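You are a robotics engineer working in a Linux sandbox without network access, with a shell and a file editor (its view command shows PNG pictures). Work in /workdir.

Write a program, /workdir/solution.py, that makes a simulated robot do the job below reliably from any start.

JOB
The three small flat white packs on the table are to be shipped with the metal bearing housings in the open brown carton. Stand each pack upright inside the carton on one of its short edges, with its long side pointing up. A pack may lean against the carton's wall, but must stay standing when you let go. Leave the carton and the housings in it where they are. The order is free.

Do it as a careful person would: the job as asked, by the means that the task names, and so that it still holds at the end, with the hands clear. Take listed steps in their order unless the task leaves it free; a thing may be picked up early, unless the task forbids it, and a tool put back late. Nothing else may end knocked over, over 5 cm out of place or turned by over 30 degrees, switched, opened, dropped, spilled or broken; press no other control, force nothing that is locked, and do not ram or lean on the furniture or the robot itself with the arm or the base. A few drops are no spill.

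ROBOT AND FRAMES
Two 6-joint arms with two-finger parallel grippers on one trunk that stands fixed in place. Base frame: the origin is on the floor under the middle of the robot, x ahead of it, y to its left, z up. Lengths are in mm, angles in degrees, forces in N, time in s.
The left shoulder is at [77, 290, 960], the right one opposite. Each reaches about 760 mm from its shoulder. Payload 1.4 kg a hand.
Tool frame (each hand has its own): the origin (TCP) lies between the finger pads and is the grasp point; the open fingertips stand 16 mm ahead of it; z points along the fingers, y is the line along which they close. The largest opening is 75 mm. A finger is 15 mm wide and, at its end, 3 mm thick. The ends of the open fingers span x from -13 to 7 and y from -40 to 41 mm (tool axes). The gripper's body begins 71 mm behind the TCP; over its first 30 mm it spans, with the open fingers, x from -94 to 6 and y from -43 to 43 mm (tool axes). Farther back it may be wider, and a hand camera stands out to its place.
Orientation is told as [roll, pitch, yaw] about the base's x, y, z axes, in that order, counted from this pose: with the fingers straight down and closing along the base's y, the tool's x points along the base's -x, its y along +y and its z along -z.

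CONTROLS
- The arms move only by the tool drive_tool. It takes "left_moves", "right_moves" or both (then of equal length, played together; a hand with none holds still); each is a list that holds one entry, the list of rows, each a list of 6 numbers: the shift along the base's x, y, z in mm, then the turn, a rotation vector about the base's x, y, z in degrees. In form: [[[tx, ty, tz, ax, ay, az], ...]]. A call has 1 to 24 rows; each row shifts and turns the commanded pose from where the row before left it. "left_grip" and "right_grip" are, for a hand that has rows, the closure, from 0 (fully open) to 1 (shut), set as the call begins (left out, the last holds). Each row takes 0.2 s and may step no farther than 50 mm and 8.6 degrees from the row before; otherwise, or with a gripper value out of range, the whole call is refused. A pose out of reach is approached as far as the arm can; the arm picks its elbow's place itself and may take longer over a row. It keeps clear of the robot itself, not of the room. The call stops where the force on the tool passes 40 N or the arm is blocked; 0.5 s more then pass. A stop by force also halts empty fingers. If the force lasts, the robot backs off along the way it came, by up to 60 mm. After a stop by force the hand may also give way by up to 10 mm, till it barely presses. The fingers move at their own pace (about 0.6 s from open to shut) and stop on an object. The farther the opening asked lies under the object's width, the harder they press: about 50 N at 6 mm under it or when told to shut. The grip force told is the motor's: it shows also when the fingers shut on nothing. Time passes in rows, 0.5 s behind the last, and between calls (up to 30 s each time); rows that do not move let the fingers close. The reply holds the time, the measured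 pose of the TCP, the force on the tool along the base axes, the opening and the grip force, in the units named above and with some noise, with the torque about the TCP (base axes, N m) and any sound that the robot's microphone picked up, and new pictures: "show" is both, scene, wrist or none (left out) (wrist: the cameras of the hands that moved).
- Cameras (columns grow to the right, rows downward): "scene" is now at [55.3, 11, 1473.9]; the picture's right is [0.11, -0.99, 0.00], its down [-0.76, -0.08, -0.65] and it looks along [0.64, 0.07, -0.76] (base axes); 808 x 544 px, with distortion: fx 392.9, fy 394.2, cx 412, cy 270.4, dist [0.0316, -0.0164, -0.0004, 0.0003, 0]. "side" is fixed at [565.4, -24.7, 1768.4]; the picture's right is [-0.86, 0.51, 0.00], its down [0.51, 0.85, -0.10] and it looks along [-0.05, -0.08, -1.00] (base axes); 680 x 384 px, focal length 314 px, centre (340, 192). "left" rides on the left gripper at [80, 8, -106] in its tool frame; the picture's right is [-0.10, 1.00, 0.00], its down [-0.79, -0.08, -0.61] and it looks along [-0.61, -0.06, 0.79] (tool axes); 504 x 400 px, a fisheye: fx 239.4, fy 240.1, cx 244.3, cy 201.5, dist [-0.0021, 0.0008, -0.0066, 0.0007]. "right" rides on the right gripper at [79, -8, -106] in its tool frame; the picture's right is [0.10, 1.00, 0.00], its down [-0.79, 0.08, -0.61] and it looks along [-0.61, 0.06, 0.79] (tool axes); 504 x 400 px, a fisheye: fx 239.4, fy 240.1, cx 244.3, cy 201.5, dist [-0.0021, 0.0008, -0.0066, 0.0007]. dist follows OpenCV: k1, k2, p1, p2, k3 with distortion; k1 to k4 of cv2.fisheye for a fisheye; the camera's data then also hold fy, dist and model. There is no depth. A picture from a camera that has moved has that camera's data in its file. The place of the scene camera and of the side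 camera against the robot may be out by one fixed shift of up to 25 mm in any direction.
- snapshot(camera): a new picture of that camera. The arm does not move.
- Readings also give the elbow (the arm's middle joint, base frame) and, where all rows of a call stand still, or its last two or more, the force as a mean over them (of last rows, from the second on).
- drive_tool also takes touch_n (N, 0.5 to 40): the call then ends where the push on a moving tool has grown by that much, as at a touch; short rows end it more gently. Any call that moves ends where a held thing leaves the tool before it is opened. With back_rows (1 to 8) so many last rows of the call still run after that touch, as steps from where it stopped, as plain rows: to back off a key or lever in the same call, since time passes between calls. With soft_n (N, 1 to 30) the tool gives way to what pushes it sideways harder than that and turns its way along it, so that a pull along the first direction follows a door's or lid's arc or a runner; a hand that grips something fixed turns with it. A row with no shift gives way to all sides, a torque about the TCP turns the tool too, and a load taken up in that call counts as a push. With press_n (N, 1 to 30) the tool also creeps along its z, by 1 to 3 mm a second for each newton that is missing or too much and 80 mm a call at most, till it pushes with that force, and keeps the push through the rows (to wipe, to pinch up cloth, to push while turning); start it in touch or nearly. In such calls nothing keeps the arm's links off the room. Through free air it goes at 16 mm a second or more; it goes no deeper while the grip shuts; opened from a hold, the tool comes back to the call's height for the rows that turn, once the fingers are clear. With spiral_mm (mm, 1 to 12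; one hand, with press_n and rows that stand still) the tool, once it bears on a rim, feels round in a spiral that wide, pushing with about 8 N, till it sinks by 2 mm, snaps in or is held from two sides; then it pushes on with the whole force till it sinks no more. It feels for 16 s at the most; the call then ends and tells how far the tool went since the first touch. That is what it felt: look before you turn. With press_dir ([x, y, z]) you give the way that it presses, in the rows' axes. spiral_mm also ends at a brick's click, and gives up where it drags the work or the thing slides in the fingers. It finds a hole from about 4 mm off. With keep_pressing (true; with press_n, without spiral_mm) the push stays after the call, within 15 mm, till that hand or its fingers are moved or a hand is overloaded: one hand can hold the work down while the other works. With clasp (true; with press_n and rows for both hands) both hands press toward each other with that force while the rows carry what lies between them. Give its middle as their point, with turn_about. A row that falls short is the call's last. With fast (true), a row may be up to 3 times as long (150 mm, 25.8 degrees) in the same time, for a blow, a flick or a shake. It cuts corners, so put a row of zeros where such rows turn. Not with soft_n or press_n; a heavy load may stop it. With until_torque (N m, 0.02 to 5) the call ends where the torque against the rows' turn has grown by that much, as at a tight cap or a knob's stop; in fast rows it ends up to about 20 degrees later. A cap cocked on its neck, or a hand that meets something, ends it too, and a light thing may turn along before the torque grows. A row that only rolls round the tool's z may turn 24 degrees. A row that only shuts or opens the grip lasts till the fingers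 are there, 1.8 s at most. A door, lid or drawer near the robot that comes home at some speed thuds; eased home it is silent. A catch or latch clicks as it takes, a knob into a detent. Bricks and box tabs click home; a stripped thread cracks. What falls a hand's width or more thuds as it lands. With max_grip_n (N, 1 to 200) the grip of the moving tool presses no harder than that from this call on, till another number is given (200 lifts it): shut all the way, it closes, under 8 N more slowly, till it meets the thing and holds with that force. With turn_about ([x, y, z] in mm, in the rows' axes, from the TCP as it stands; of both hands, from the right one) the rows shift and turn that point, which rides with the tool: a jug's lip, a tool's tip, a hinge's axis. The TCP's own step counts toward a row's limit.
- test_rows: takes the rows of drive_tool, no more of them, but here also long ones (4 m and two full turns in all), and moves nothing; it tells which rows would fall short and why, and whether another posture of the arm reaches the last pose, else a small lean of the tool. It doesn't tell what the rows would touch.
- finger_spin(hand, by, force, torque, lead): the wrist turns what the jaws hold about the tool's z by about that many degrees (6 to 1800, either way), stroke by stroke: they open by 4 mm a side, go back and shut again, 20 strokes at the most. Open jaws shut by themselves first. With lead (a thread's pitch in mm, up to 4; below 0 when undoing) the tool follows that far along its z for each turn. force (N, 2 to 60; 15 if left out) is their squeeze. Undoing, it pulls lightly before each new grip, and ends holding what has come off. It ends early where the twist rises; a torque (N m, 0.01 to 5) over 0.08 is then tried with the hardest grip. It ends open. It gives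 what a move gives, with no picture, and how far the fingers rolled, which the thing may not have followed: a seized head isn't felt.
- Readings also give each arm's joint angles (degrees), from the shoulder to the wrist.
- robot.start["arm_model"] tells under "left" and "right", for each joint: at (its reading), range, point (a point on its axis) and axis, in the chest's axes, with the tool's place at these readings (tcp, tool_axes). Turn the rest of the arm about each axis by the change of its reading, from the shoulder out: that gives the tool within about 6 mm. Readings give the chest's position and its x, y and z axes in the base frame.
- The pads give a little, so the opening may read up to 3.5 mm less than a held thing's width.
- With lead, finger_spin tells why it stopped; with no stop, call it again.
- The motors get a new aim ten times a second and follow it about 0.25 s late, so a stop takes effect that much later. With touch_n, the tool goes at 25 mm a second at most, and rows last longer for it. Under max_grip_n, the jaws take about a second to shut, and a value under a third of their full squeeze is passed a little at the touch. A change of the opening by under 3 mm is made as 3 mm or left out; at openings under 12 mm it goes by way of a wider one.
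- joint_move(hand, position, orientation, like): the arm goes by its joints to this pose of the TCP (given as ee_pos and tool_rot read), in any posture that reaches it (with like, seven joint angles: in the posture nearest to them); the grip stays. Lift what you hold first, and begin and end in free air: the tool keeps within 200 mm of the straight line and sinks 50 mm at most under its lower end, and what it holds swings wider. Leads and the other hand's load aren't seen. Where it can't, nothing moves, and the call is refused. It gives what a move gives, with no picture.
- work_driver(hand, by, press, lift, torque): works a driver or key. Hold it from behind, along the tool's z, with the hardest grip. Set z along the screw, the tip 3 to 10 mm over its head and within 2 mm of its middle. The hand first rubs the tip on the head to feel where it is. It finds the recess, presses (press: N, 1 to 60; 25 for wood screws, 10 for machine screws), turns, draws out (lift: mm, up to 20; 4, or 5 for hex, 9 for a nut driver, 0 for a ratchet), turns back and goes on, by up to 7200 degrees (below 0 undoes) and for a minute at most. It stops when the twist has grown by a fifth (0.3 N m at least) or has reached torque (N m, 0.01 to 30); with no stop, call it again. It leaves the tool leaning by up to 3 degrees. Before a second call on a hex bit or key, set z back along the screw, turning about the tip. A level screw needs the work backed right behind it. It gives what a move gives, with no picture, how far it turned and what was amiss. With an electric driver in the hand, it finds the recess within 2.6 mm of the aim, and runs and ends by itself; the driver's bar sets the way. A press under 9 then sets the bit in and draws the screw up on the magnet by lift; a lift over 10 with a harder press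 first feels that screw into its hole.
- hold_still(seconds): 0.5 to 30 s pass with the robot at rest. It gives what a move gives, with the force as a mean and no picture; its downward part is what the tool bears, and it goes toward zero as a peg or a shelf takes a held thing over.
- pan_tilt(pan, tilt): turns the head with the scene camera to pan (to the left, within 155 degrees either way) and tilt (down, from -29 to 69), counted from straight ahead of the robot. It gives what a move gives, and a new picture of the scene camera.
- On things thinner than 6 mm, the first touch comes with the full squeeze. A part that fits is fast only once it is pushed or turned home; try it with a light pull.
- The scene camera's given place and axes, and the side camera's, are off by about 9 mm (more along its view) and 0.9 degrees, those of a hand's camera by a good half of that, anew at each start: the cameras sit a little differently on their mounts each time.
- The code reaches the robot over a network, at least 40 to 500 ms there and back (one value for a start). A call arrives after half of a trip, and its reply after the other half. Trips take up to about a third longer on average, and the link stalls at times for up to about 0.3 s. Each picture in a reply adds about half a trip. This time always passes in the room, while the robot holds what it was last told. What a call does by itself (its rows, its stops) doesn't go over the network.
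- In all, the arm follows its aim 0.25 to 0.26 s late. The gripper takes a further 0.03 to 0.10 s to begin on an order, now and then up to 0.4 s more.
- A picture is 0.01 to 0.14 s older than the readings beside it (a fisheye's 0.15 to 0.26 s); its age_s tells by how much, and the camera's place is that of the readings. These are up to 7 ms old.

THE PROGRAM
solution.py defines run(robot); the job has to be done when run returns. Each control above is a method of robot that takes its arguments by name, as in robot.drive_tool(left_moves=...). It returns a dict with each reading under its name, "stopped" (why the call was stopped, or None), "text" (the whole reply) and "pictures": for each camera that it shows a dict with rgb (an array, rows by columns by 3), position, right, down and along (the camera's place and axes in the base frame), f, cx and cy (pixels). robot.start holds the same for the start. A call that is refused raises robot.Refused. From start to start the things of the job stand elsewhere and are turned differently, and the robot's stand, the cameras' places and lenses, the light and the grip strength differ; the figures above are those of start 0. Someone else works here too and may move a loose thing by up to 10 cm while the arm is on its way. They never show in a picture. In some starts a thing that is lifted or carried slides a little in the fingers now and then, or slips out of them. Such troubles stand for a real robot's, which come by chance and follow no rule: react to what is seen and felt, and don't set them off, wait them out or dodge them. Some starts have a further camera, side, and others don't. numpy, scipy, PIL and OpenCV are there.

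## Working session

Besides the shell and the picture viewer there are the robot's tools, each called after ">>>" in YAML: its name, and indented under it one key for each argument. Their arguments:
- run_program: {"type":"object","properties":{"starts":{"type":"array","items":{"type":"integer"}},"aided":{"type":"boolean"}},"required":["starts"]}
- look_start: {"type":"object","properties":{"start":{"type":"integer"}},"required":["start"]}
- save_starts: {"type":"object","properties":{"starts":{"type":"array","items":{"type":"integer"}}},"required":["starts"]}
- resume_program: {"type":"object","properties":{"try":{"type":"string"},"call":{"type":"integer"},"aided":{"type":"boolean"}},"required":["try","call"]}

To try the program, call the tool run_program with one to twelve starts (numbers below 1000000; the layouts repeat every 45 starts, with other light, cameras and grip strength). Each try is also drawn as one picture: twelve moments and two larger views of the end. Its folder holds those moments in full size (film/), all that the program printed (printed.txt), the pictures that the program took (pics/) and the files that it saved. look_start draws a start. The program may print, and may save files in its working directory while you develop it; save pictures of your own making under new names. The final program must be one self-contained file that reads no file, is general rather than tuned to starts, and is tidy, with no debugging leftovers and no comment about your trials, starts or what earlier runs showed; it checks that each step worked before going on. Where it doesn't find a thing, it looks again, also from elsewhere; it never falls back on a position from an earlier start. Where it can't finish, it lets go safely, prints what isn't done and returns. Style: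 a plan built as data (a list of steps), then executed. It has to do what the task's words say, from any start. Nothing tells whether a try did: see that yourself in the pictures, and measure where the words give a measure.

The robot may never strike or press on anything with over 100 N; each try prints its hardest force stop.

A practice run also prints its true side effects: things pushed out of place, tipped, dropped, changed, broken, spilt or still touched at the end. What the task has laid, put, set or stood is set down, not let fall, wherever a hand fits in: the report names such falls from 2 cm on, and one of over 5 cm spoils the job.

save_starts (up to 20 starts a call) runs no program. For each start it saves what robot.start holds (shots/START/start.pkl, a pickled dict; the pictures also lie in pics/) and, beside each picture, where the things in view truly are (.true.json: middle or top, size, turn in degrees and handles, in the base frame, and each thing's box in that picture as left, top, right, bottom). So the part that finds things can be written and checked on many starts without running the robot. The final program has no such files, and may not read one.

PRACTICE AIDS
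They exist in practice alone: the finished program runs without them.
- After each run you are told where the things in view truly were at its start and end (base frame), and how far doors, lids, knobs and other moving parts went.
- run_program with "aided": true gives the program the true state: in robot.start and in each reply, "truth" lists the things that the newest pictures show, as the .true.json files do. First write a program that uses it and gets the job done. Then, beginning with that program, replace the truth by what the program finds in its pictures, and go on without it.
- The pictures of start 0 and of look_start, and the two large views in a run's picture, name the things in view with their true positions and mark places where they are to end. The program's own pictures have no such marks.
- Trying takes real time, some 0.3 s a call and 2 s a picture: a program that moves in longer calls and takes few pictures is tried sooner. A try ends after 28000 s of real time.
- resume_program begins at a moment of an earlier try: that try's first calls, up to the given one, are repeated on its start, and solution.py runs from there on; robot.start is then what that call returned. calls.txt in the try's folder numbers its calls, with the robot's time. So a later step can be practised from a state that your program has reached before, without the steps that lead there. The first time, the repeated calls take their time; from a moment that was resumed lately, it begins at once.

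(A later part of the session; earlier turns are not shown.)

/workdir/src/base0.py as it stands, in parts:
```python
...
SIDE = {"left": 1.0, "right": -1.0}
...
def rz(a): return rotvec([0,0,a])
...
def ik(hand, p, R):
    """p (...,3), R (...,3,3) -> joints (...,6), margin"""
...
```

View /workdir/v/a.png

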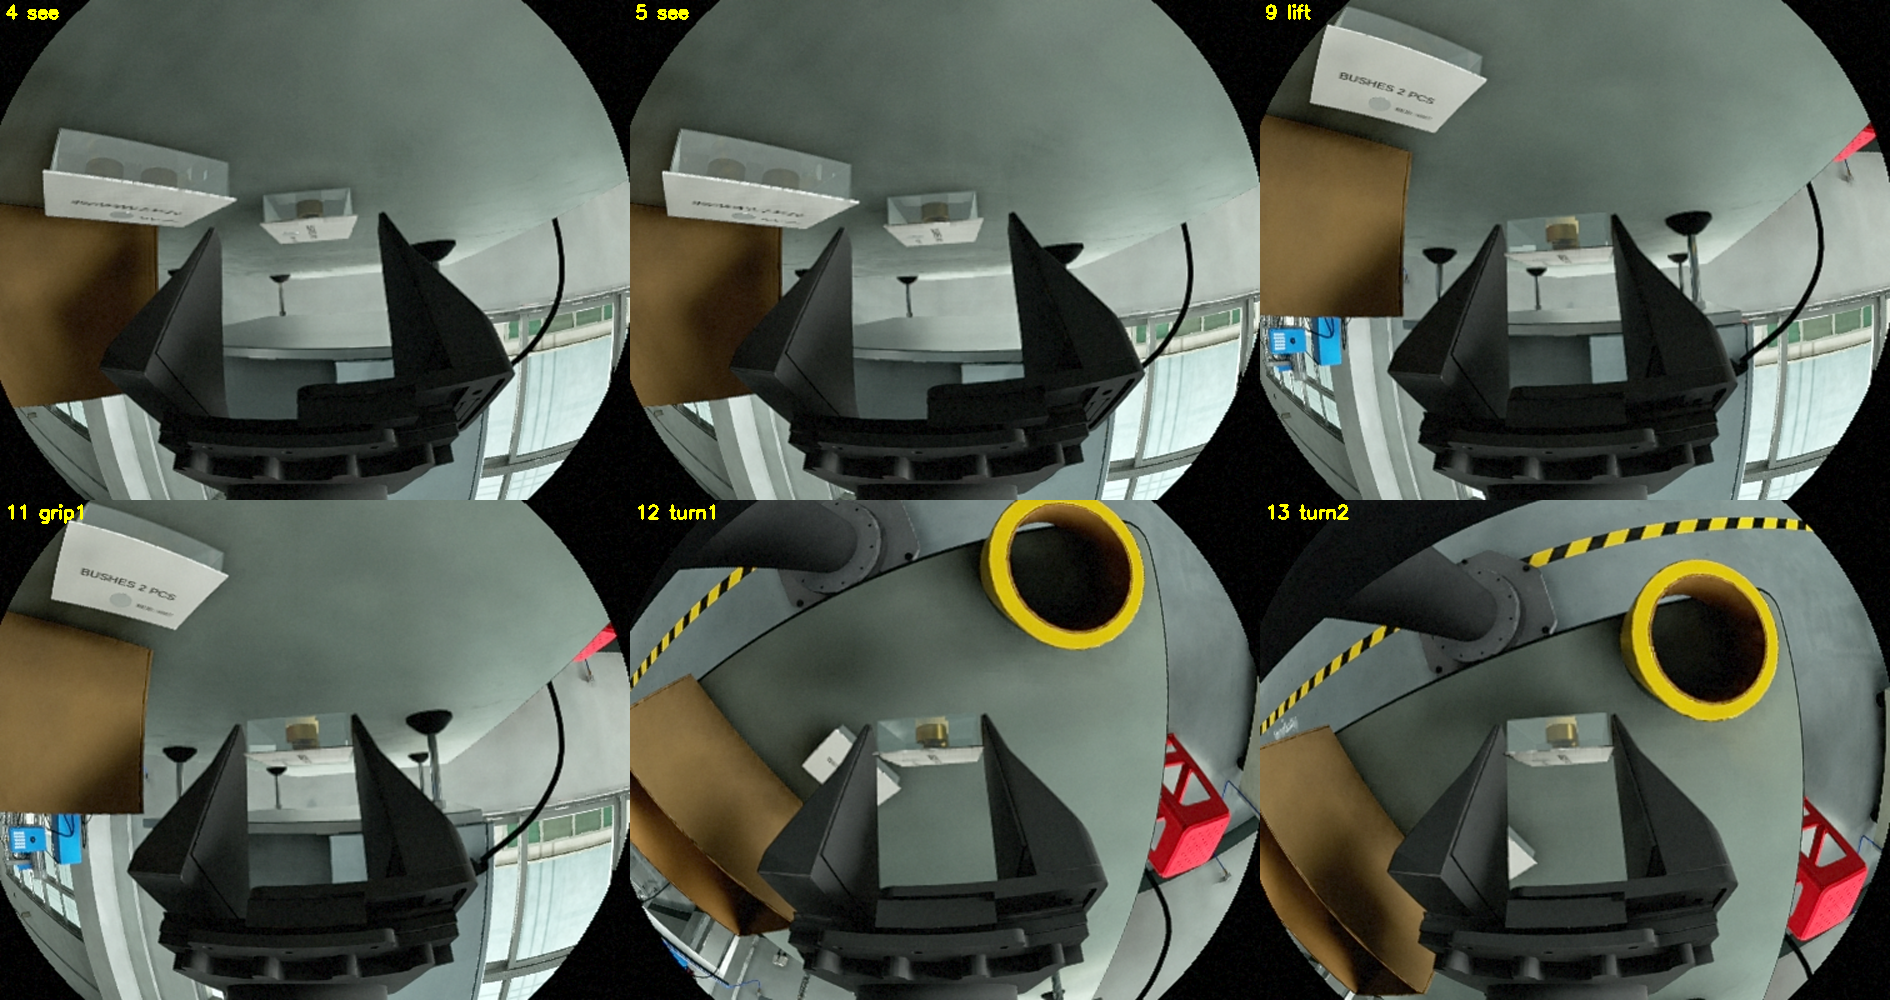

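```bash
cd /workdir; cat > layouts.py <<'E'
import pickle,json,glob,os,numpy as np
def load(s):
    th={}
    for k in (s,s+45,s+90):
      for f in glob.glob(f'/workdir/shots/{k}/pics/*.true.json'):
        for t in json.load(open(f))['things']:
            th[(t['name'],tuple(t.get('centre',t.get('top'))))]=t
    T=list(th.values())
    c=[t for t in T if t['name']=='housing carton'][0]
    return dict(carton=(c['top'][0],c['top'][1],c['yaw']),packs=[(t['centre'][0],t['centre'][1],t['yaw']) for t in T if t['name']=='blister pack'],tape=[t['centre'][:2] for t in T if t['name'].startswith('roll')])
LAY=[load(s) for s in range(45)]
E
cat > feas.py <<'E'
exec(open('src/base0.py').read())
from layouts import LAY
import sys
np.set_printoptions(precision=0,suppress=True,linewidth=200)
def seg(a,b,n): return np.linspace(a,b,n)
def hand_pts(w):
    P=[]
    for s in(-1,1):
        h=w/2
        for a,b in [((7,h,16),(7,h,-47)),((7,h+3,16),(7,h+25,-47)),((-8,h,16),(-62,h+4,-36)),((-8,h+3,16),(-62,h+21,-36)),((-62,h+21,-36),(-93,h+25,-47)),((-93,h+25,-47),(7,h+25,-47)),((-93,h+25,-64),(7,h+25,-64)),((-94,43,-82),(6,43,-82))]:
            P.append(seg(a,b,10)*[1,s,1])
    P.append(seg((-94,-43,-64),(-94,43,-64),5));P.append(seg((-94,-15,-102),(-94,15,-102),2))
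    for y in(-18,18):
        P.append(seg((0,y*.6,-112),(70,y*.6,-112),8));P.append(np.array([(84,y,-100),(99,y,-115),(69,y,-115)]))
    return np.concatenate(P)
HS=[(-69,-25),(-64,27),(-4,27),(3,-27),(63,-28),(64,31)]
BOX=[((0,s*68.25,81),(112,3.75,31)) for s in(-1,1)]+[((0,s*70.7,56),(112,1.3,56)) for s in(-1,1)]+[((s*110.7,0,56),(1.3,72,56)) for s in(-1,1)]+[((0,0,13),(92,49,13))]
BC=np.array([b[0] for b in BOX],np.float32);BH=np.array([b[1] for b in BOX],np.float32)
def sdf(P):
    d=np.abs(P[...,None,:]-BC)-BH
    return (np.linalg.norm(np.maximum(d,0),axis=-1)+np.minimum(d.max(-1),0)).min(-1)
# slot: name, centre, outward normal angle, range along, lean range
SLOTS=[('L-',(0,-57),-90,(-84,84),(5,10)),('L+',(0,57),90,(-10,84),(5,10)),('E+',(99,0),0,(-38,38),(0,8)),('E-',(-99,0),180,(-38,-22),(0,8)),('X',(-33,0),0,(-38,-20),(-4,4)),('X2',(-33,0),180,(20,38),(-4,4))]
def R_(ax,a): 
    v=np.zeros((len(a),3));v[:,ax]=a;return Rot.from_rotvec(np.radians(v)).as_matrix()
def poses(slot,kind,X):
    _,c,na,_,_=slot; s,lam,gam,th,d=X.T
    Rs=rz(na); n=len(s)
    Rp=R_(1,-lam)@R_(0,gam)   # x outward, y along, z up
    foot=np.stack([0*s,s,3+d+25*np.abs(np.sin(np.radians(gam)))],1)
    if kind[0]=='w':
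        g=foot+Rp@np.array([0,0,63.]); 
        base=np.diag([1.,-1,-1]) if kind=='w+' else np.diag([-1.,1,-1])
        Rt=Rp@R_(1,lam-th)@base
    else:
        sg=1 if kind=='t+' else -1
        g=foot+Rp@np.array([0,sg*10,62.])
        Rt=Rp@R_(0,-sg*th)@rz(90*sg)@np.diag([1.,-1,-1])
    p=g-Rt@np.array([0,0,10.])
    return p@Rs.T+[c[0],c[1],0],Rs@Rt,Rs@Rp
PW,PT=hand_pts(56).astype(np.float32),hand_pts(20).astype(np.float32)
def score(slot,kind,X,hand,C):
    p,R,Rp=poses(slot,kind,X);Rc=rz(C[2]);o=np.array([C[0],C[1],750])
    m=np.minimum(ik(hand,p@Rc.T+o,Rc@R)[1],ik(hand,(p+Rp[:,:,2]*(25-X[:,4:5]))@Rc.T+o,Rc@R)[1])*2-6
    out=np.minimum(m,12.); ok=m>-25
    if ok.any():
        P=np.einsum('nij,kj->nki',R[ok].astype(np.float32),PW if kind[0]=='w' else PT)+p[ok,None].astype(np.float32)
        out[ok]=np.minimum(out[ok],sdf(P).min(1))
    return out
def best(slot,kind,hand,C,G=25,D=10,srange=None):
    rng=np.random.default_rng(0); sr=srange or slot[3]
    lam=slot[4] if kind[0]=='w' else (slot[4][0],slot[4][1]+4)
    lo=np.array([sr[0],lam[0],-G if kind[0]=='w' else 0,-55,0]);hi=np.array([sr[1],lam[1],G if kind[0]=='w' else 0,55,D])
    X=rng.uniform(lo,hi,(400,5))
    for it in range(6):
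        s=score(slot,kind,X,hand,C); i=np.argsort(-s)[:12]; bs,bx=s[i[0]],X[i[0]]
        if bs<-30 or bs>=8: break
        X=np.concatenate([X[i],np.clip(X[rng.choice(i,120)]+rng.normal(size=(120,5))*(hi-lo)*0.15*0.7**it,lo,hi)])
    return bs,bx
if __name__=='__main__':
  order=sorted(range(45),key=lambda k:-min(np.hypot(LAY[k]['carton'][0]-60,LAY[k]['carton'][1]-s*300) for s in(1,-1)))
  for k in order[:22:1]:
    C=LAY[k]['carton'];print(k,C)
    for kinds in (('w+','w-'),('t+','t-')):
      for hand in SIDE:
        o=[]
        for slot in SLOTS:
            for kind in kinds:
                s,x=best(slot,kind,hand,C)
                if s>2:o.append(f'{slot[0]}{kind}:{s:.0f}(s{x[0]:.0f} g{x[2]:.0f} t{x[3]:.0f})')
        print('   ',hand[0],' '.join(o))
E
time python3 feas.py
```

```text
6 (642.0, 24.0, 92.0)
    l L-w-:10(s84 g-25 t55) E+w+:11(s38 g-25 t-2) E+w-:3(s37 g-24 t-33) E-w-:8(s-34 g21 t42) Xw+:4(s-36 g-24 t-53) Xw-:3(s-38 g-24 t-30) X2w+:2(s29 g20 t41) X2w-:5(s38 g25 t51)
    r L-w-:8(s-84 g24 t55) E+w-:8(s36 g-21 t43) E-w+:11(s-38 g25 t3) E-w-:3(s-32 g25 t-40) Xw-:3(s-38 g-25 t49) X2w+:3(s38 g24 t-46)
    l Xt+:9(s-28 g0 t53) X2t-:10(s21 g0 t50)
    r Xt+:12(s-34 g0 t52) X2t-:12(s36 g0 t52)
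0 (642.0, -32.0, -19.0)
    l L-w+:12(s-79 g19 t7) L-w-:9(s-84 g19 t48) L+w+:10(s76 g-20 t6) L+w-:9(s73 g-25 t44) Xw-:12(s-38 g-20 t41) X2w+:12(s21 g11 t-43)
    r L-w+:10(s-84 g23 t0) L+w-:10(s84 g-25 t55) E+w-:7(s-33 g23 t43) Xw-:12(s-37 g23 t17) X2w+:12(s36 g-25 t-23)
    l 
    r 
30 (635.0, -21.0, -15.0)
    l L-w+:12(s-79 g19 t7) L-w-:8(s-84 g17 t53) L+w+:10(s76 g-20 t6) L+w-:5(s71 g-25 t36) Xw-:12(s-38 g-20 t41) X2w+:12(s25 g13 t-39)
    r L-w+:11(s-84 g25 t3) L+w-:10(s84 g-25 t55) E+w-:7(s-35 g22 t43) Xw-:12(s-37 g23 t17) X2w+:12(s36 g-25 t-23)
    l L-t-:3(s-62 g0 t27)
    r 
31 (637.0, -31.0, -147.0)
    l L+w-:5(s2 g18 t51) E+w+:9(s-38 g23 t0) E+w-:3(s-31 g22 t-41) Xw+:9(s-37 g22 t-37) Xw-:6(s-31 g24 t-34) X2w+:6(s33 g-23 t33) X2w-:8(s34 g-23 t34)
    r L-w+:11(s84 g-21 t1) L-w-:9(s82 g-25 t45) L+w+:8(s10 g25 t4) L+w-:6(s-7 g20 t47) E+w+:5(s-32 g23 t-17) Xw+:6(s-25 g-11 t-50) X2w-:6(s29 g13 t49)
    l 
    r L-t+:3(s66 g0 t23)
13 (625.0, 22.0, -89.0)
    l L-w+:6(s-76 g23 t-12) L+w-:10(s84 g-25 t55) E+w-:7(s-38 g15 t42) Xw+:10(s-37 g21 t14) Xw-:12(s-37 g23 t17) X2w+:12(s36 g-25 t-23) X2w-:9(s38 g-21 t-11)
    r L-w+:4(s84 g-23 t-13) L+w-:7(s-10 g10 t51) E+w+:12(s-36 g25 t4) E+w-:3(s-38 g25 t-41) Xw+:11(s-37 g22 t-26) Xw-:5(s-31 g25 t-35) X2w+:5(s33 g-25 t36) X2w-:11(s36 g-23 t23)
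    l Xt-:5(s-20 g0 t27)
    r 
7 (623.0, 28.0, -23.0)
    l L-w+:12(s-79 g19 t7) L-w-:9(s-77 g25 t46) L+w+:10(s76 g-20 t6) L+w-:10(s84 g-25 t55) Xw-:12(s-38 g-20 t41) X2w+:12(s25 g13 t-39)
    r L-w+:8(s-82 g25 t-8) L+w-:10(s84 g-25 t55) E+w-:7(s-33 g21 t43) Xw-:12(s-37 g23 t17) X2w+:12(s36 g-25 t-23)
    l L-t-:3(s-66 g0 t18) L+t+:3(s68 g0 t19)
    r 
16 (638.0, -90.0, -167.0)
    l L-w+:3(s84 g-25 t-13) L+w-:2(s-9 g22 t55) E+w+:6(s-38 g25 t-7) Xw+:7(s-34 g25 t-42) X2w-:9(s36 g-25 t42)
    r L-w+:11(s80 g-25 t8) L-w-:10(s84 g-25 t55) L+w+:8(s4 g22 t2) L+w-:3(s-5 g22 t46) E-w-:4(s-38 g18 t55) Xw+:8(s-24 g-13 t-43) X2w-:8(s33 g19 t44)
    l 
    r L-t+:4(s69 g0 t15) L+t-:2(s-10 g0 t29)
40 (596.0, -9.0, -123.0)
    l L+w-:8(s-10 g-1 t48) E+w+:12(s-37 g22 t9) E+w-:7(s-38 g15 t42) Xw+:11(s-37 g22 t-26) Xw-:12(s-37 g23 t17) X2w+:12(s36 g-25 t-23) X2w-:11(s38 g-21 t17)
    r L-w+:11(s84 g-21 t1) L+w-:7(s8 g10 t47) E+w+:9(s-38 g17 t-2) E-w-:8(s-26 g-13 t55) Xw+:9(s-37 g22 t-37) X2w-:8(s34 g-23 t34)
    l Xt-:4(s-20 g0 t29) X2t+:3(s23 g0 t27)
    r L-t+:3(s61 g0 t23)
35 (599.0, -54.0, 172.0)
    l L-w+:9(s84 g-20 t-2) L+w-:6(s-10 g15 t50) E+w+:8(s-38 g24 t-9) Xw+:9(s-37 g22 t-37) X2w-:10(s38 g-25 t36)
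    r L-w-:10(s84 g-25 t55) L+w+:8(s3 g19 t2) E+w+:12(s38 g-22 t-2) E-w-:8(s-38 g20 t44) Xw+:9(s-31 g-13 t-39) X2w-:8(s33 g19 t44)
    l 
    r L-t+:4(s75 g0 t10) E+t+:2(s18 g0 t28) Xt+:4(s-20 g0 t55) X2t-:8(s32 g0 t54)
10 (578.0, -23.0, 32.0)
    l L-w-:8(s-32 g-4 t46) L+w+:8(s76 g-25 t-8) E+w-:8(s38 g-18 t42) E-w+:11(s-34 g25 t16) E-w-:3(s-32 g25 t-40) Xw+:3(s-37 g-22 t-8) Xw-:12(s-38 g-20 t41) X2w+:11(s29 g16 t-36) X2w-:6(s38 g23 t7)
    r L-w+:11(s-84 g13 t12) L-w-:10(s-84 g24 t55) L+w+:10(s76 g-20 t6) L+w-:10(s84 g-25 t55) E+w-:8(s-9 g-6 t54) E-w+:8(s-33 g25 t-11) Xw-:12(s-30 g-13 t27) X2w+:12(s25 g13 t-39)
    l E-t-:2(s-25 g0 t24) Xt+:12(s-34 g0 t52) X2t-:12(s33 g0 t44)
    r L-t-:4(s-79 g0 t7) L+t+:4(s76 g0 t11) Xt+:9(s-28 g0 t27) Xt-:8(s-37 g0 t-10)
38 (566.0, -7.0, -149.0)
    l L-w+:8(s84 g-25 t-3) L+w-:8(s10 g1 t50) E+w+:12(s-38 g22 t4) E+w-:3(s-38 g23 t-43) E-w-:8(s-28 g-14 t55) Xw+:11(s-37 g22 t-26) Xw-:5(s-30 g25 t-35) X2w+:6(s37 g-21 t36) X2w-:11(s38 g-21 t17)
    r L-w+:9(s23 g-11 t2) L-w-:10(s84 g-25 t55) L+w+:9(s-10 g13 t5) L+w-:7(s-10 g13 t51) E+w+:6(s-8 g-0 t-8) E-w-:9(s-23 g-13 t55) Xw+:9(s-31 g-13 t-39) X2w-:8(s33 g19 t44)
    l E+t-:3(s-24 g0 t19) Xt-:6(s-20 g0 t27) X2t+:5(s22 g0 t23)
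    r L-t+:4(s81 g0 t7) L+t-:3(s-10 g0 t22)
11 (568.0, -21.0, 20.0)
    l L-w-:8(s-16 g5 t46) L+w+:8(s71 g-25 t1) E+w-:8(s-21 g-11 t55) E-w+:11(s-34 g25 t16) E-w-:3(s-31 g25 t-41) Xw-:12(s-30 g-13 t27) X2w+:12(s25 g13 t-39)
    r L-w+:11(s-83 g25 t8) L-w-:8(s-79 g20 t44) L+w+:10(s76 g-20 t6) L+w-:10(s84 g-25 t55) E+w-:8(s-9 g-6 t54) E-w+:4(s-34 g-19 t-3) Xw-:12(s-30 g-13 t27) X2w+:12(s25 g13 t-39)
    l L-t+:2(s-81 g0 t-21) L-t-:3(s-64 g0 t23) L+t-:2(s81 g0 t-22) Xt+:12(s-31 g0 t35) X2t-:12(s36 g0 t45)
    r L-t-:4(s-77 g0 t8) L+t+:4(s58 g0 t10) Xt+:9(s-27 g0 t18) Xt-:10(s-23 g0 t16)
26 (556.0, 11.0, -11.0)
    l L-w+:8(s-14 g11 t7) L-w-:9(s-83 g17 t48) L+w+:10(s76 g-20 t6) E+w-:8(s-9 g-6 t54) E-w+:10(s-36 g21 t-2) Xw-:12(s-30 g-13 t27) X2w+:12(s33 g17 t-19)
    r L-w+:10(s-84 g17 t-2) L+w-:9(s84 g-15 t47) E+w-:9(s2 g0 t55) E-w+:8(s-38 g-19 t-1) Xw-:12(s-37 g23 t17) X2w+:12(s21 g11 t-43)
    l L-t-:5(s-84 g0 t3) L+t+:4(s80 g0 t8) Xt+:12(s-37 g0 t50) Xt-:11(s-34 g0 t-6) X2t+:8(s38 g0 t-12) X2t-:12(s36 g0 t45)
    r L-t-:3(s-64 g0 t24) L+t+:4(s72 g0 t10) E-t+:2(s-22 g0 t28) Xt-:10(s-23 g0 t14) X2t+:11(s21 g0 t21)
36 (563.0, -26.0, -144.0)
    l L-w+:6(s84 g-24 t-10) L+w-:8(s12 g3 t47) E+w+:12(s-35 g25 t2) E+w-:3(s-28 g25 t-41) E-w+:6(s-32 g-19 t33) E-w-:8(s-30 g-16 t53) Xw+:11(s-37 g22 t-26) Xw-:10(s-38 g19 t-16) X2w+:11(s35 g-24 t15) X2w-:11(s38 g-21 t17)
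    r L-w+:9(s23 g-11 t2) L-w-:9(s82 g-25 t45) L+w+:8(s29 g18 t4) L+w-:8(s-4 g10 t48) E+w+:9(s-37 g25 t-5) E-w-:9(s-23 g-13 t55) Xw+:9(s-31 g-13 t-39) X2w-:8(s34 g-23 t34)
    l Xt-:5(s-20 g0 t28) X2t+:6(s21 g0 t25)
    r L-t+:5(s80 g0 t6) L+t-:3(s-10 g0 t19)
20 (576.0, -65.0, 123.0)
    l L-w+:5(s84 g-5 t18) L-w-:10(s84 g-25 t55) L+w+:6(s0 g24 t1) E+w+:6(s34 g-25 t-6) E-w-:5(s-36 g18 t52) Xw+:8(s-27 g-13 t-46) X2w-:8(s33 g19 t44)
    r L-w-:9(s84 g-24 t55) L+w+:3(s-2 g-1 t-13) E+w+:12(s38 g-25 t15) E+w-:8(s34 g-21 t43) E-w+:11(s-34 g25 t16) E-w-:8(s-38 g18 t43) Xw+:11(s-32 g-17 t-26) Xw-:10(s-33 g-18 t-10) X2w+:11(s37 g20 t-4) X2w-:11(s30 g15 t27)
    l L-t+:3(s70 g0 t20)
    r E+t+:3(s25 g0 t14) E-t-:3(s-26 g0 t16) Xt+:12(s-33 g0 t36) X2t-:12(s33 g0 t32)
21 (583.0, 106.0, -166.0)
    l L-w+:9(s23 g-11 t2) L+w-:8(s12 g1 t46) E+w+:9(s24 g13 t-0) E-w-:9(s-23 g-13 t55) Xw+:11(s-37 g22 t-26) X2w-:11(s38 g-21 t17)
    r L-w-:10(s84 g-25 t55) Xw+:5(s-38 g-22 t-50) X2w-:6(s33 g21 t51)
    l L-t+:4(s78 g0 t8) L+t-:4(s-10 g0 t14) E+t-:3(s-28 g0 t11) Xt-:4(s-20 g0 t29) X2t+:7(s24 g0 t19)
    r 
18 (532.0, -9.0, -150.0)
    l L-w+:10(s80 g-25 t1) L+w-:9(s27 g-0 t46) E+w+:9(s24 g13 t-0) E+w-:3(s-38 g14 t-33) E-w-:9(s-23 g-13 t55) Xw+:11(s-37 g22 t-26) Xw-:6(s-38 g17 t-33) X2w+:6(s35 g-19 t34) X2w-:11(s38 g-21 t17)
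    r L-w+:9(s23 g-11 t2) L-w-:10(s84 g-25 t55) L+w+:8(s29 g18 t4) L+w-:7(s-5 g11 t47) E+w+:9(s7 g2 t-4) E-w-:8(s-26 g-13 t55) Xw+:10(s-38 g-18 t-30) X2w-:8(s22 g11 t28)
    l L+t+:2(s-10 g0 t-7) L+t-:3(s-10 g0 t23) E+t-:3(s-28 g0 t12) Xt-:9(s-21 g0 t20) X2t+:9(s21 g0 t22)
    r L-t+:4(s82 g0 t-0) L+t-:4(s-10 g0 t15)
3 (528.0, 6.0, -16.0)
    l L-w+:10(s-9 g10 t1) L-w-:8(s-84 g17 t48) L+w+:10(s76 g-20 t6) E+w-:8(s-9 g-6 t54) E-w+:10(s-36 g21 t5) Xw-:12(s-30 g-13 t27) X2w+:12(s25 g13 t-39)
    r L-w+:9(s-84 g25 t7) L+w-:9(s84 g-15 t47) E+w-:8(s-9 g-6 t54) E-w+:9(s-25 g-10 t0) E-w-:2(s-28 g-6 t-24) Xw-:12(s-37 g23 t17) X2w+:12(s36 g-25 t-23)
    l L-t-:5(s-84 g0 t-0) L+t+:4(s84 g0 t1) E-t-:2(s-27 g0 t21) Xt+:12(s-25 g0 t32) Xt-:12(s-35 g0 t-2) X2t+:10(s36 g0 t-9) X2t-:12(s20 g0 t21)
    r L-t-:3(s-67 g0 t19) L+t+:4(s80 g0 t1) L+t-:2(s81 g0 t-22) E-t+:3(s-26 g0 t21) Xt-:12(s-23 g0 t14) X2t+:12(s20 g0 t12)
42 (528.0, 13.0, 114.0)
    l L-w-:8(s84 g-21 t55) L+w+:8(s29 g18 t4) E+w+:9(s7 g2 t-4) E-w-:8(s-27 g-14 t55) Xw+:12(s-33 g-16 t-27) X2w-:12(s22 g11 t28)
    r L-w-:8(s44 g0 t45) L+w+:3(s76 g-24 t-11) E+w+:9(s33 g-25 t2) E+w-:8(s-28 g-15 t55) E-w+:11(s-34 g25 t16) E-w-:8(s-36 g19 t42) Xw+:10(s-28 g-15 t-6) Xw-:12(s-38 g-20 t41) X2w+:12(s33 g17 t-19) X2w-:10(s35 g18 t27)
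    l L-t+:5(s84 g0 t1) L+t-:3(s-10 g0 t20) E+t+:3(s28 g0 t9) Xt+:12(s-25 g0 t44) X2t-:12(s30 g0 t43)
    r E+t+:3(s31 g0 t14) E-t-:3(s-29 g0 t12) Xt+:12(s-25 g0 t32) X2t-:12(s33 g0 t44)
1 (520.0, -7.0, 22.0)
    l L-w-:8(s44 g0 t45) L+w+:10(s76 g-20 t6) E+w-:8(s-9 g-6 t54) E-w+:11(s-34 g25 t16) E-w-:3(s-33 g25 t-37) Xw-:12(s-29 g-13 t12) X2w+:12(s25 g13 t-39)
    r L-w+:11(s-84 g13 t0) L-w-:7(s-84 g23 t40) L+w+:10(s76 g-20 t6) L+w-:9(s84 g-15 t47) E+w-:8(s-9 g-6 t54) E-w+:9(s-28 g-11 t2) Xw-:12(s-37 g23 t17) X2w+:12(s33 g17 t-19)
    l L-t+:2(s-74 g0 t-18) L-t-:4(s-74 g0 t0) L+t+:3(s63 g0 t23) L+t-:2(s81 g0 t-20) E+t+:3(s21 g0 t21) E-t-:4(s-37 g0 t7) Xt+:12(s-36 g0 t28) X2t-:12(s31 g0 t46)
    r L-t-:4(s-74 g0 t0) L+t+:4(s63 g0 t0) E-t+:2(s-26 g0 t28) Xt+:12(s-25 g0 t22) Xt-:12(s-30 g0 t5) X2t+:12(s33 g0 t2) X2t-:11(s24 g0 t19)
27 (543.0, -48.0, 20.0)
    l L-w-:8(s-39 g-4 t46) L+w+:8(s71 g-25 t1) E+w-:8(s-20 g-12 t55) E-w+:11(s-34 g25 t16) E-w-:3(s-33 g25 t-42) Xw-:12(s-30 g-13 t27) X2w+:12(s25 g13 t-39)
    r L-w+:11(s-84 g13 t0) L-w-:9(s-79 g25 t45) L+w+:10(s76 g-20 t6) L+w-:9(s84 g-15 t47) E+w-:8(s-9 g-6 t54) E-w+:8(s-28 g-11 t2) Xw-:12(s-37 g23 t17) X2w+:12(s33 g17 t-19)
    l L-t+:2(s-74 g0 t-18) L-t-:3(s-65 g0 t23) E-t-:3(s-26 g0 t20) Xt+:12(s-34 g0 t52) X2t-:12(s33 g0 t44)
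    r L-t-:5(s-84 g0 t-0) L+t+:4(s68 g0 t0) Xt+:12(s-30 g0 t23) Xt-:12(s-30 g0 t5) X2t+:12(s21 g0 t16) X2t-:12(s24 g0 t19)
37 (536.0, 39.0, 10.0)
    l L-w-:8(s21 g-2 t51) L+w+:10(s76 g-20 t6) E+w-:8(s-9 g-6 t54) E-w+:11(s-34 g25 t16) Xw-:12(s-29 g-13 t12) X2w+:12(s25 g13 t-39)
    r L-w+:11(s-84 g13 t12) L+w+:3(s-7 g-10 t19) L+w-:9(s84 g-15 t47) E+w-:8(s-9 g-6 t54) E-w+:7(s-35 g-18 t-2) Xw-:12(s-37 g23 t17) X2w+:12(s25 g13 t-39)
    l L-t-:5(s-69 g0 t0) L+t+:4(s79 g0 t7) E-t-:4(s-30 g0 t6) Xt+:12(s-31 g0 t31) X2t-:12(s20 g0 t21)
    r L-t-:4(s-74 g0 t13) L+t+:4(s84 g0 t5) Xt-:10(s-23 g0 t16) X2t+:9(s20 g0 t22)
real	0m37.288s
user	0m35.494s
sys	0m1.908s
```

```bash
cd /workdir && ls && cat src/base0.py && cat src/vis0.py
```

```text
exp
feas.py
g1.py
g2.py
g3.py
gam.py
kin0.py
layouts.py
mont.py
pics
runs
shots
showlog.py
solution.py
src
start0
summ.py
summ.txt
summ2.py
t_card.py
t_ik.py
v
import math
import numpy as np
import cv2
from scipy.spatial.transform import Rotation as Rot

DOWN = np.diag([-1.0, 1.0, -1.0])
SIDE = {"left": 1.0, "right": -1.0}
UPPER, FORE, FORE_BEND = 264.0, math.hypot(245.0, 60.0), math.degrees(math.atan2(60.0, 245.0))
def rotvec(v):
    return Rot.from_rotvec(np.radians(v)).as_matrix()
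def rx(a): return rotvec([a,0,0])
def ry(a): return rotvec([0,a,0])
def rz(a): return rotvec([0,0,a])
def turn_between(a, b):
    return np.degrees(Rot.from_matrix(b @ a.T).as_rotvec())
def tool_axes(rpy):
    return Rot.from_euler("xyz", rpy, degrees=True).as_matrix() @ DOWN
def tool_rpy(R):
    return Rot.from_matrix(R @ DOWN).as_euler("xyz", degrees=True)

def ik(hand, p, R):
    """p (...,3), R (...,3,3) -> joints (...,6), margin"""
    p = np.asarray(p, float); s = SIDE[hand]
    x, z = R[..., :, 0], R[..., :, 2]
    w = p - 166.3 * z - 44.0 * x - np.array([60.0, 300.0 * s, 960.0])
    head = np.arctan2(w[..., 1], w[..., 0])
    c, n = np.cos(head), np.sin(head)
    zr, zn = z[..., 0] * c + z[..., 1] * n, -z[..., 0] * n + z[..., 1] * c
    side = np.arcsin(np.clip(zn, -1, 1))
    pitch = np.arctan2(zr, -z[..., 2])
    xr, xn = x[..., 0] * c + x[..., 1] * n, -x[..., 0] * n + x[..., 1] * c
    x0 = -(xr * np.cos(pitch) + x[..., 2] * np.sin(pitch))
    y0 = xn * np.cos(side) - (xr * np.sin(pitch) - x[..., 2] * np.cos(pitch)) * np.sin(side)
    roll = np.arctan2(-y0, x0)
    r = np.hypot(w[..., 0], w[..., 1]) - 20.0 - 74.0 * np.sin(pitch)
    h = w[..., 2] + 74.0 * np.cos(pitch)
    d = np.hypot(r, h)
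    bend = np.arccos(np.clip((d * d - UPPER ** 2 - FORE ** 2) / (2 * UPPER * FORE), -1, 1))
    q2 = np.degrees(np.arctan2(r, h) - np.arctan2(FORE * np.sin(bend), UPPER + FORE * np.cos(bend)))
    q3 = np.degrees(bend) + FORE_BEND
    q4 = 180.0 - np.degrees(pitch) - q2 - q3
    q = np.stack([-s * np.degrees(head), q2, q3, q4, 90 + s * np.degrees(side), s * np.degrees(roll)], -1)
    margin = np.minimum.reduce([(UPPER + FORE - d) / 2, 88 - np.abs(q4), 88 - np.abs(np.degrees(side)), 118 - np.abs(np.degrees(roll)), 175 - q3, 118 - q2, q2 + 88])
    return q, margin

class Bot:
    def __init__(self, robot):
        self.robot = robot
        self.last = robot.start
        self.cmd = {h: self.pose(h) for h in SIDE}
    def pose(self, h, r=None):
        r = r or self.last
        return np.array(r[h + "_ee_pos"], float), tool_axes(r[h + "_tool_rot"])
    def rows(self, p0, R0, p1, R1, step=45.0, turn=8.0):
        d, t = p1 - p0, turn_between(R0, R1)
        n = max(1, math.ceil(max(np.linalg.norm(d) / step, np.linalg.norm(t) / turn)))
        return [[*map(float, d / n), *map(float, t / n)]] * n
    def drive(self, h, rows, grip=None, **kw):
        for i in range(0, len(rows), 24):
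            a = {h + "_moves": [rows[i:i + 24]]}
            if grip is not None: a[h + "_grip"] = grip
            k = dict(kw)
            if i + 24 < len(rows): k.pop("show", None)
            self.last = self.robot.drive_tool(**a, **k)
            if self.last["stopped"]:
                print("stopped", self.last["stopped"]); break
        return self.last
    def move(self, h, p, R, step=45.0, turn=8.0, **kw):
        p = np.array(p, float)
        r = self.drive(h, self.rows(*self.cmd[h], p, R, step, turn), **kw)
        self.cmd[h] = (p, R)
        if r["stopped"] or "out of reach" in r["text"]:
            print("SHORT", [l for l in r["text"].split("\n") if "reach" in l])
            self.cmd[h] = self.pose(h)
        return r
    def show(self, h, tag=""):
        p, R = self.pose(h); r = self.last
        print(tag, h, "t", r["time_s"], p, "err", (p - self.cmd[h][0]).round(1), turn_between(self.cmd[h][1], R).round(1), "F", r[h + "_contact_force"], "w", r[h + "_gripper_width"], r[h + "_finger_force"], "q", r[h + "_joint angles"])
def frame(z, x):
    z = np.array(z, float); z /= np.linalg.norm(z)
    x = np.array(x, float); x = x - z * (x @ z); x /= np.linalg.norm(x)
    return np.column_stack([x, np.cross(z, x), z])
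class Cam:
    def __init__(self, pic):
        self.rgb = pic.get("rgb")
        self.p = np.array(pic["position"], float)
        self.R = np.column_stack([pic["right"], pic["down"], pic["along"]]).astype(float)
        u, _, vt = np.linalg.svd(self.R); self.R = u @ vt
        self.f = np.array([pic["f"], pic.get("fy", pic["f"])], float)
        self.c = np.array([pic["cx"], pic["cy"]], float)
        self.k = np.array(pic.get("dist", np.zeros(5)), float)
        self.fisheye = pic.get("model") == "fisheye"
    def local(self, P):
        k = self.k
        if self.fisheye:
            r = np.hypot(P[..., 0], P[..., 1]) + 1e-9
            t = np.arctan2(r, P[..., 2]); t2 = t * t
            d = t * (1 + t2 * (k[0] + t2 * (k[1] + t2 * (k[2] + t2 * k[3])))) / r
            return P[..., :2] * d[..., None] * self.f + self.c
        x, y = P[..., 0] / P[..., 2], P[..., 1] / P[..., 2]
        r2 = x * x + y * y
        g = 1 + r2 * (k[0] + r2 * (k[1] + r2 * k[4]))
        return np.stack([x * g + 2 * k[2] * x * y + k[3] * (r2 + 2 * x * x), y * g + k[2] * (r2 + 2 * y * y) + 2 * k[3] * x * y], -1) * self.f + self.c
    def project(self, P):
        return self.local((np.asarray(P, float) - self.p) @ self.R)
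    def rays(self, uv):
        m = (np.asarray(uv, float) - self.c) / self.f
        if self.fisheye:
            d = np.hypot(m[..., 0], m[..., 1]) + 1e-9; t = d.copy(); k = self.k
            for _ in range(6):
                t2 = t * t
                t = d / (1 + t2 * (k[0] + t2 * (k[1] + t2 * (k[2] + t2 * k[3]))))
            v = np.concatenate([m * (np.sin(t) / d)[..., None], np.cos(t)[..., None]], -1)
        else:
            v = np.concatenate([m, np.ones_like(m[..., :1])], -1)
            for _ in range(6):
                v[..., :2] += m - (self.local(v) - self.c) / self.f
        return v @ self.R.T
    def on_plane(self, uv, z):
        v = self.rays(uv)
        return self.p + v * ((z - self.p[2]) / v[..., 2])[..., None]
TABLE = 750.0
PACK = np.array([70.0, 50.0, 16.0])
def sample(img, uv):
    uv = np.asarray(uv, np.float32)
    flat = uv.reshape(-1, uv.shape[-2], 2)
    out = cv2.remap(img, flat[..., 0], flat[..., 1], cv2.INTER_LINEAR, borderMode=cv2.BORDER_REPLICATE)
    return out.reshape(uv.shape[:-1] + img.shape[2:])
def whiteness(rgb):
    return cv2.GaussianBlur(rgb.min(2).astype(np.float32), (0, 0), 0.7)
def outline(corners, step, inset=2.0):
    P, T = [], []
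    for a, b in zip(corners, np.roll(corners, -1, 0)):
        n = np.linalg.norm(b - a); t = (b - a) / n
        for s in np.linspace(inset, n - inset, max(2, int(n / step))):
            P.append(a + s * t); T.append(t)
    return np.array(P), np.array(T)
def find_cards(cam):
    w = whiteness(cam.rgb); found = []
    for level in np.arange(235, 55, -12):
        n, lab, st, _ = cv2.connectedComponentsWithStats((w > level).astype(np.uint8))
        for i in range(1, n):
            x, y, bw, bh, a = st[i]
            if a < 80 or a > 40000: continue
            c = max(cv2.findContours((lab[y:y + bh, x:x + bw] == i).astype(np.uint8), cv2.RETR_EXTERNAL, cv2.CHAIN_APPROX_NONE)[0], key=len)[:, 0] + [x, y]
            v = cam.rays(c)
            if (v[:, 2] > -0.15 * np.linalg.norm(v, axis=1)).any(): continue
            P = cam.on_plane(c, TABLE + PACK[2])[:, :2].astype(np.float32)
            (cx, cy), (l, b), ang = cv2.minAreaRect(P)
            if l < b: l, b, ang = b, l, ang + 90
            fill = cv2.contourArea(P) / max(l * b, 1)
            err = max(abs(l / 70 - 1), abs(b / 50 - 1), 1 - fill)
            if err < 0.3: found.append((err, np.array([cx, cy]), ang, l, b))
    out = []
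    for f in sorted(found, key=lambda f: f[0]):
        if all(np.linalg.norm(f[1] - g[1]) > 35 for g in out): out.append(f)
    return out
def moved(cam, x, about):
    import copy
    c = copy.copy(cam); R = rotvec(x[3:6])
    c.p = about + R @ (cam.p - about) + x[:3]; c.R = R @ cam.R
    return c
def fit_card(cam, xy, yaw, sig=(15, 15, 10, 3, 3, 30)):
    w = whiteness(cam.rgb)
    corners = np.array([[35, 25, 0], [35, -25, 0], [-35, -25, 0], [-35, 25, 0.0]]) @ rz(yaw).T + [*xy, TABLE + 16]
    P, T = outline(corners, 3); N = np.cross([0, 0, 1], T)
    x = np.zeros(6); sig = np.array(sig, float); about = cam.p
    for reach in (12, 8, 5, 3, 3):
        c = moved(cam, x, about); uv = c.project(P); t = c.project(P + T) - uv; t /= np.linalg.norm(t, axis=1)[:, None]
        n = t[:, ::-1] * [1, -1]; n *= np.sign(((c.project(P + N) - uv) * n).sum(1))[:, None]
        s = np.arange(-reach - 1, reach + 1.01, 0.5)
        prof = sum(sample(w, uv[:, None] + s[:, None] * n[:, None] + k * t[:, None]) for k in (-1, 0, 1)) / 3
        g = (prof[:, :-2] - prof[:, 2:]) * prof[:, :-2] ** 2
        i = g[:, 1:-1].argmax(1) + 1; k = np.arange(len(P))
        d = prof[:, :-2] - prof[:, 2:]
        for _ in range(2):
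            i = np.clip(i + (d[k, np.minimum(i + 1, d.shape[1] - 1)] > d[k, i]), 1, d.shape[1] - 2)
        a, b_, e = d[k, i - 1], d[k, i], d[k, i + 1]
        off = s[i + 1] + 0.5 * np.clip(0.5 * (a - e) / np.minimum(a - 2 * b_ + e, -1e-3), -1, 1)
        tgt = uv + off[:, None] * n; ok = b_ > 3
        for _ in range(4):
            f = lambda x: ((moved(cam, x, about).project(P) - tgt) * n).sum(1)
            r = f(x); J = np.stack([(f(x + 0.05 * e) - r) / 0.05 for e in np.eye(6)], 1)
            wt = ok / (1 + (r / max(0.5, reach / 5)) ** 2) / 1.0
            x = x - np.linalg.solve(J.T * wt @ J + np.diag(sig ** -2), J.T * wt @ r + x / sig ** 2)
    return moved(cam, x, about), x, (ok & (np.abs(r) < 1)).mean()
```

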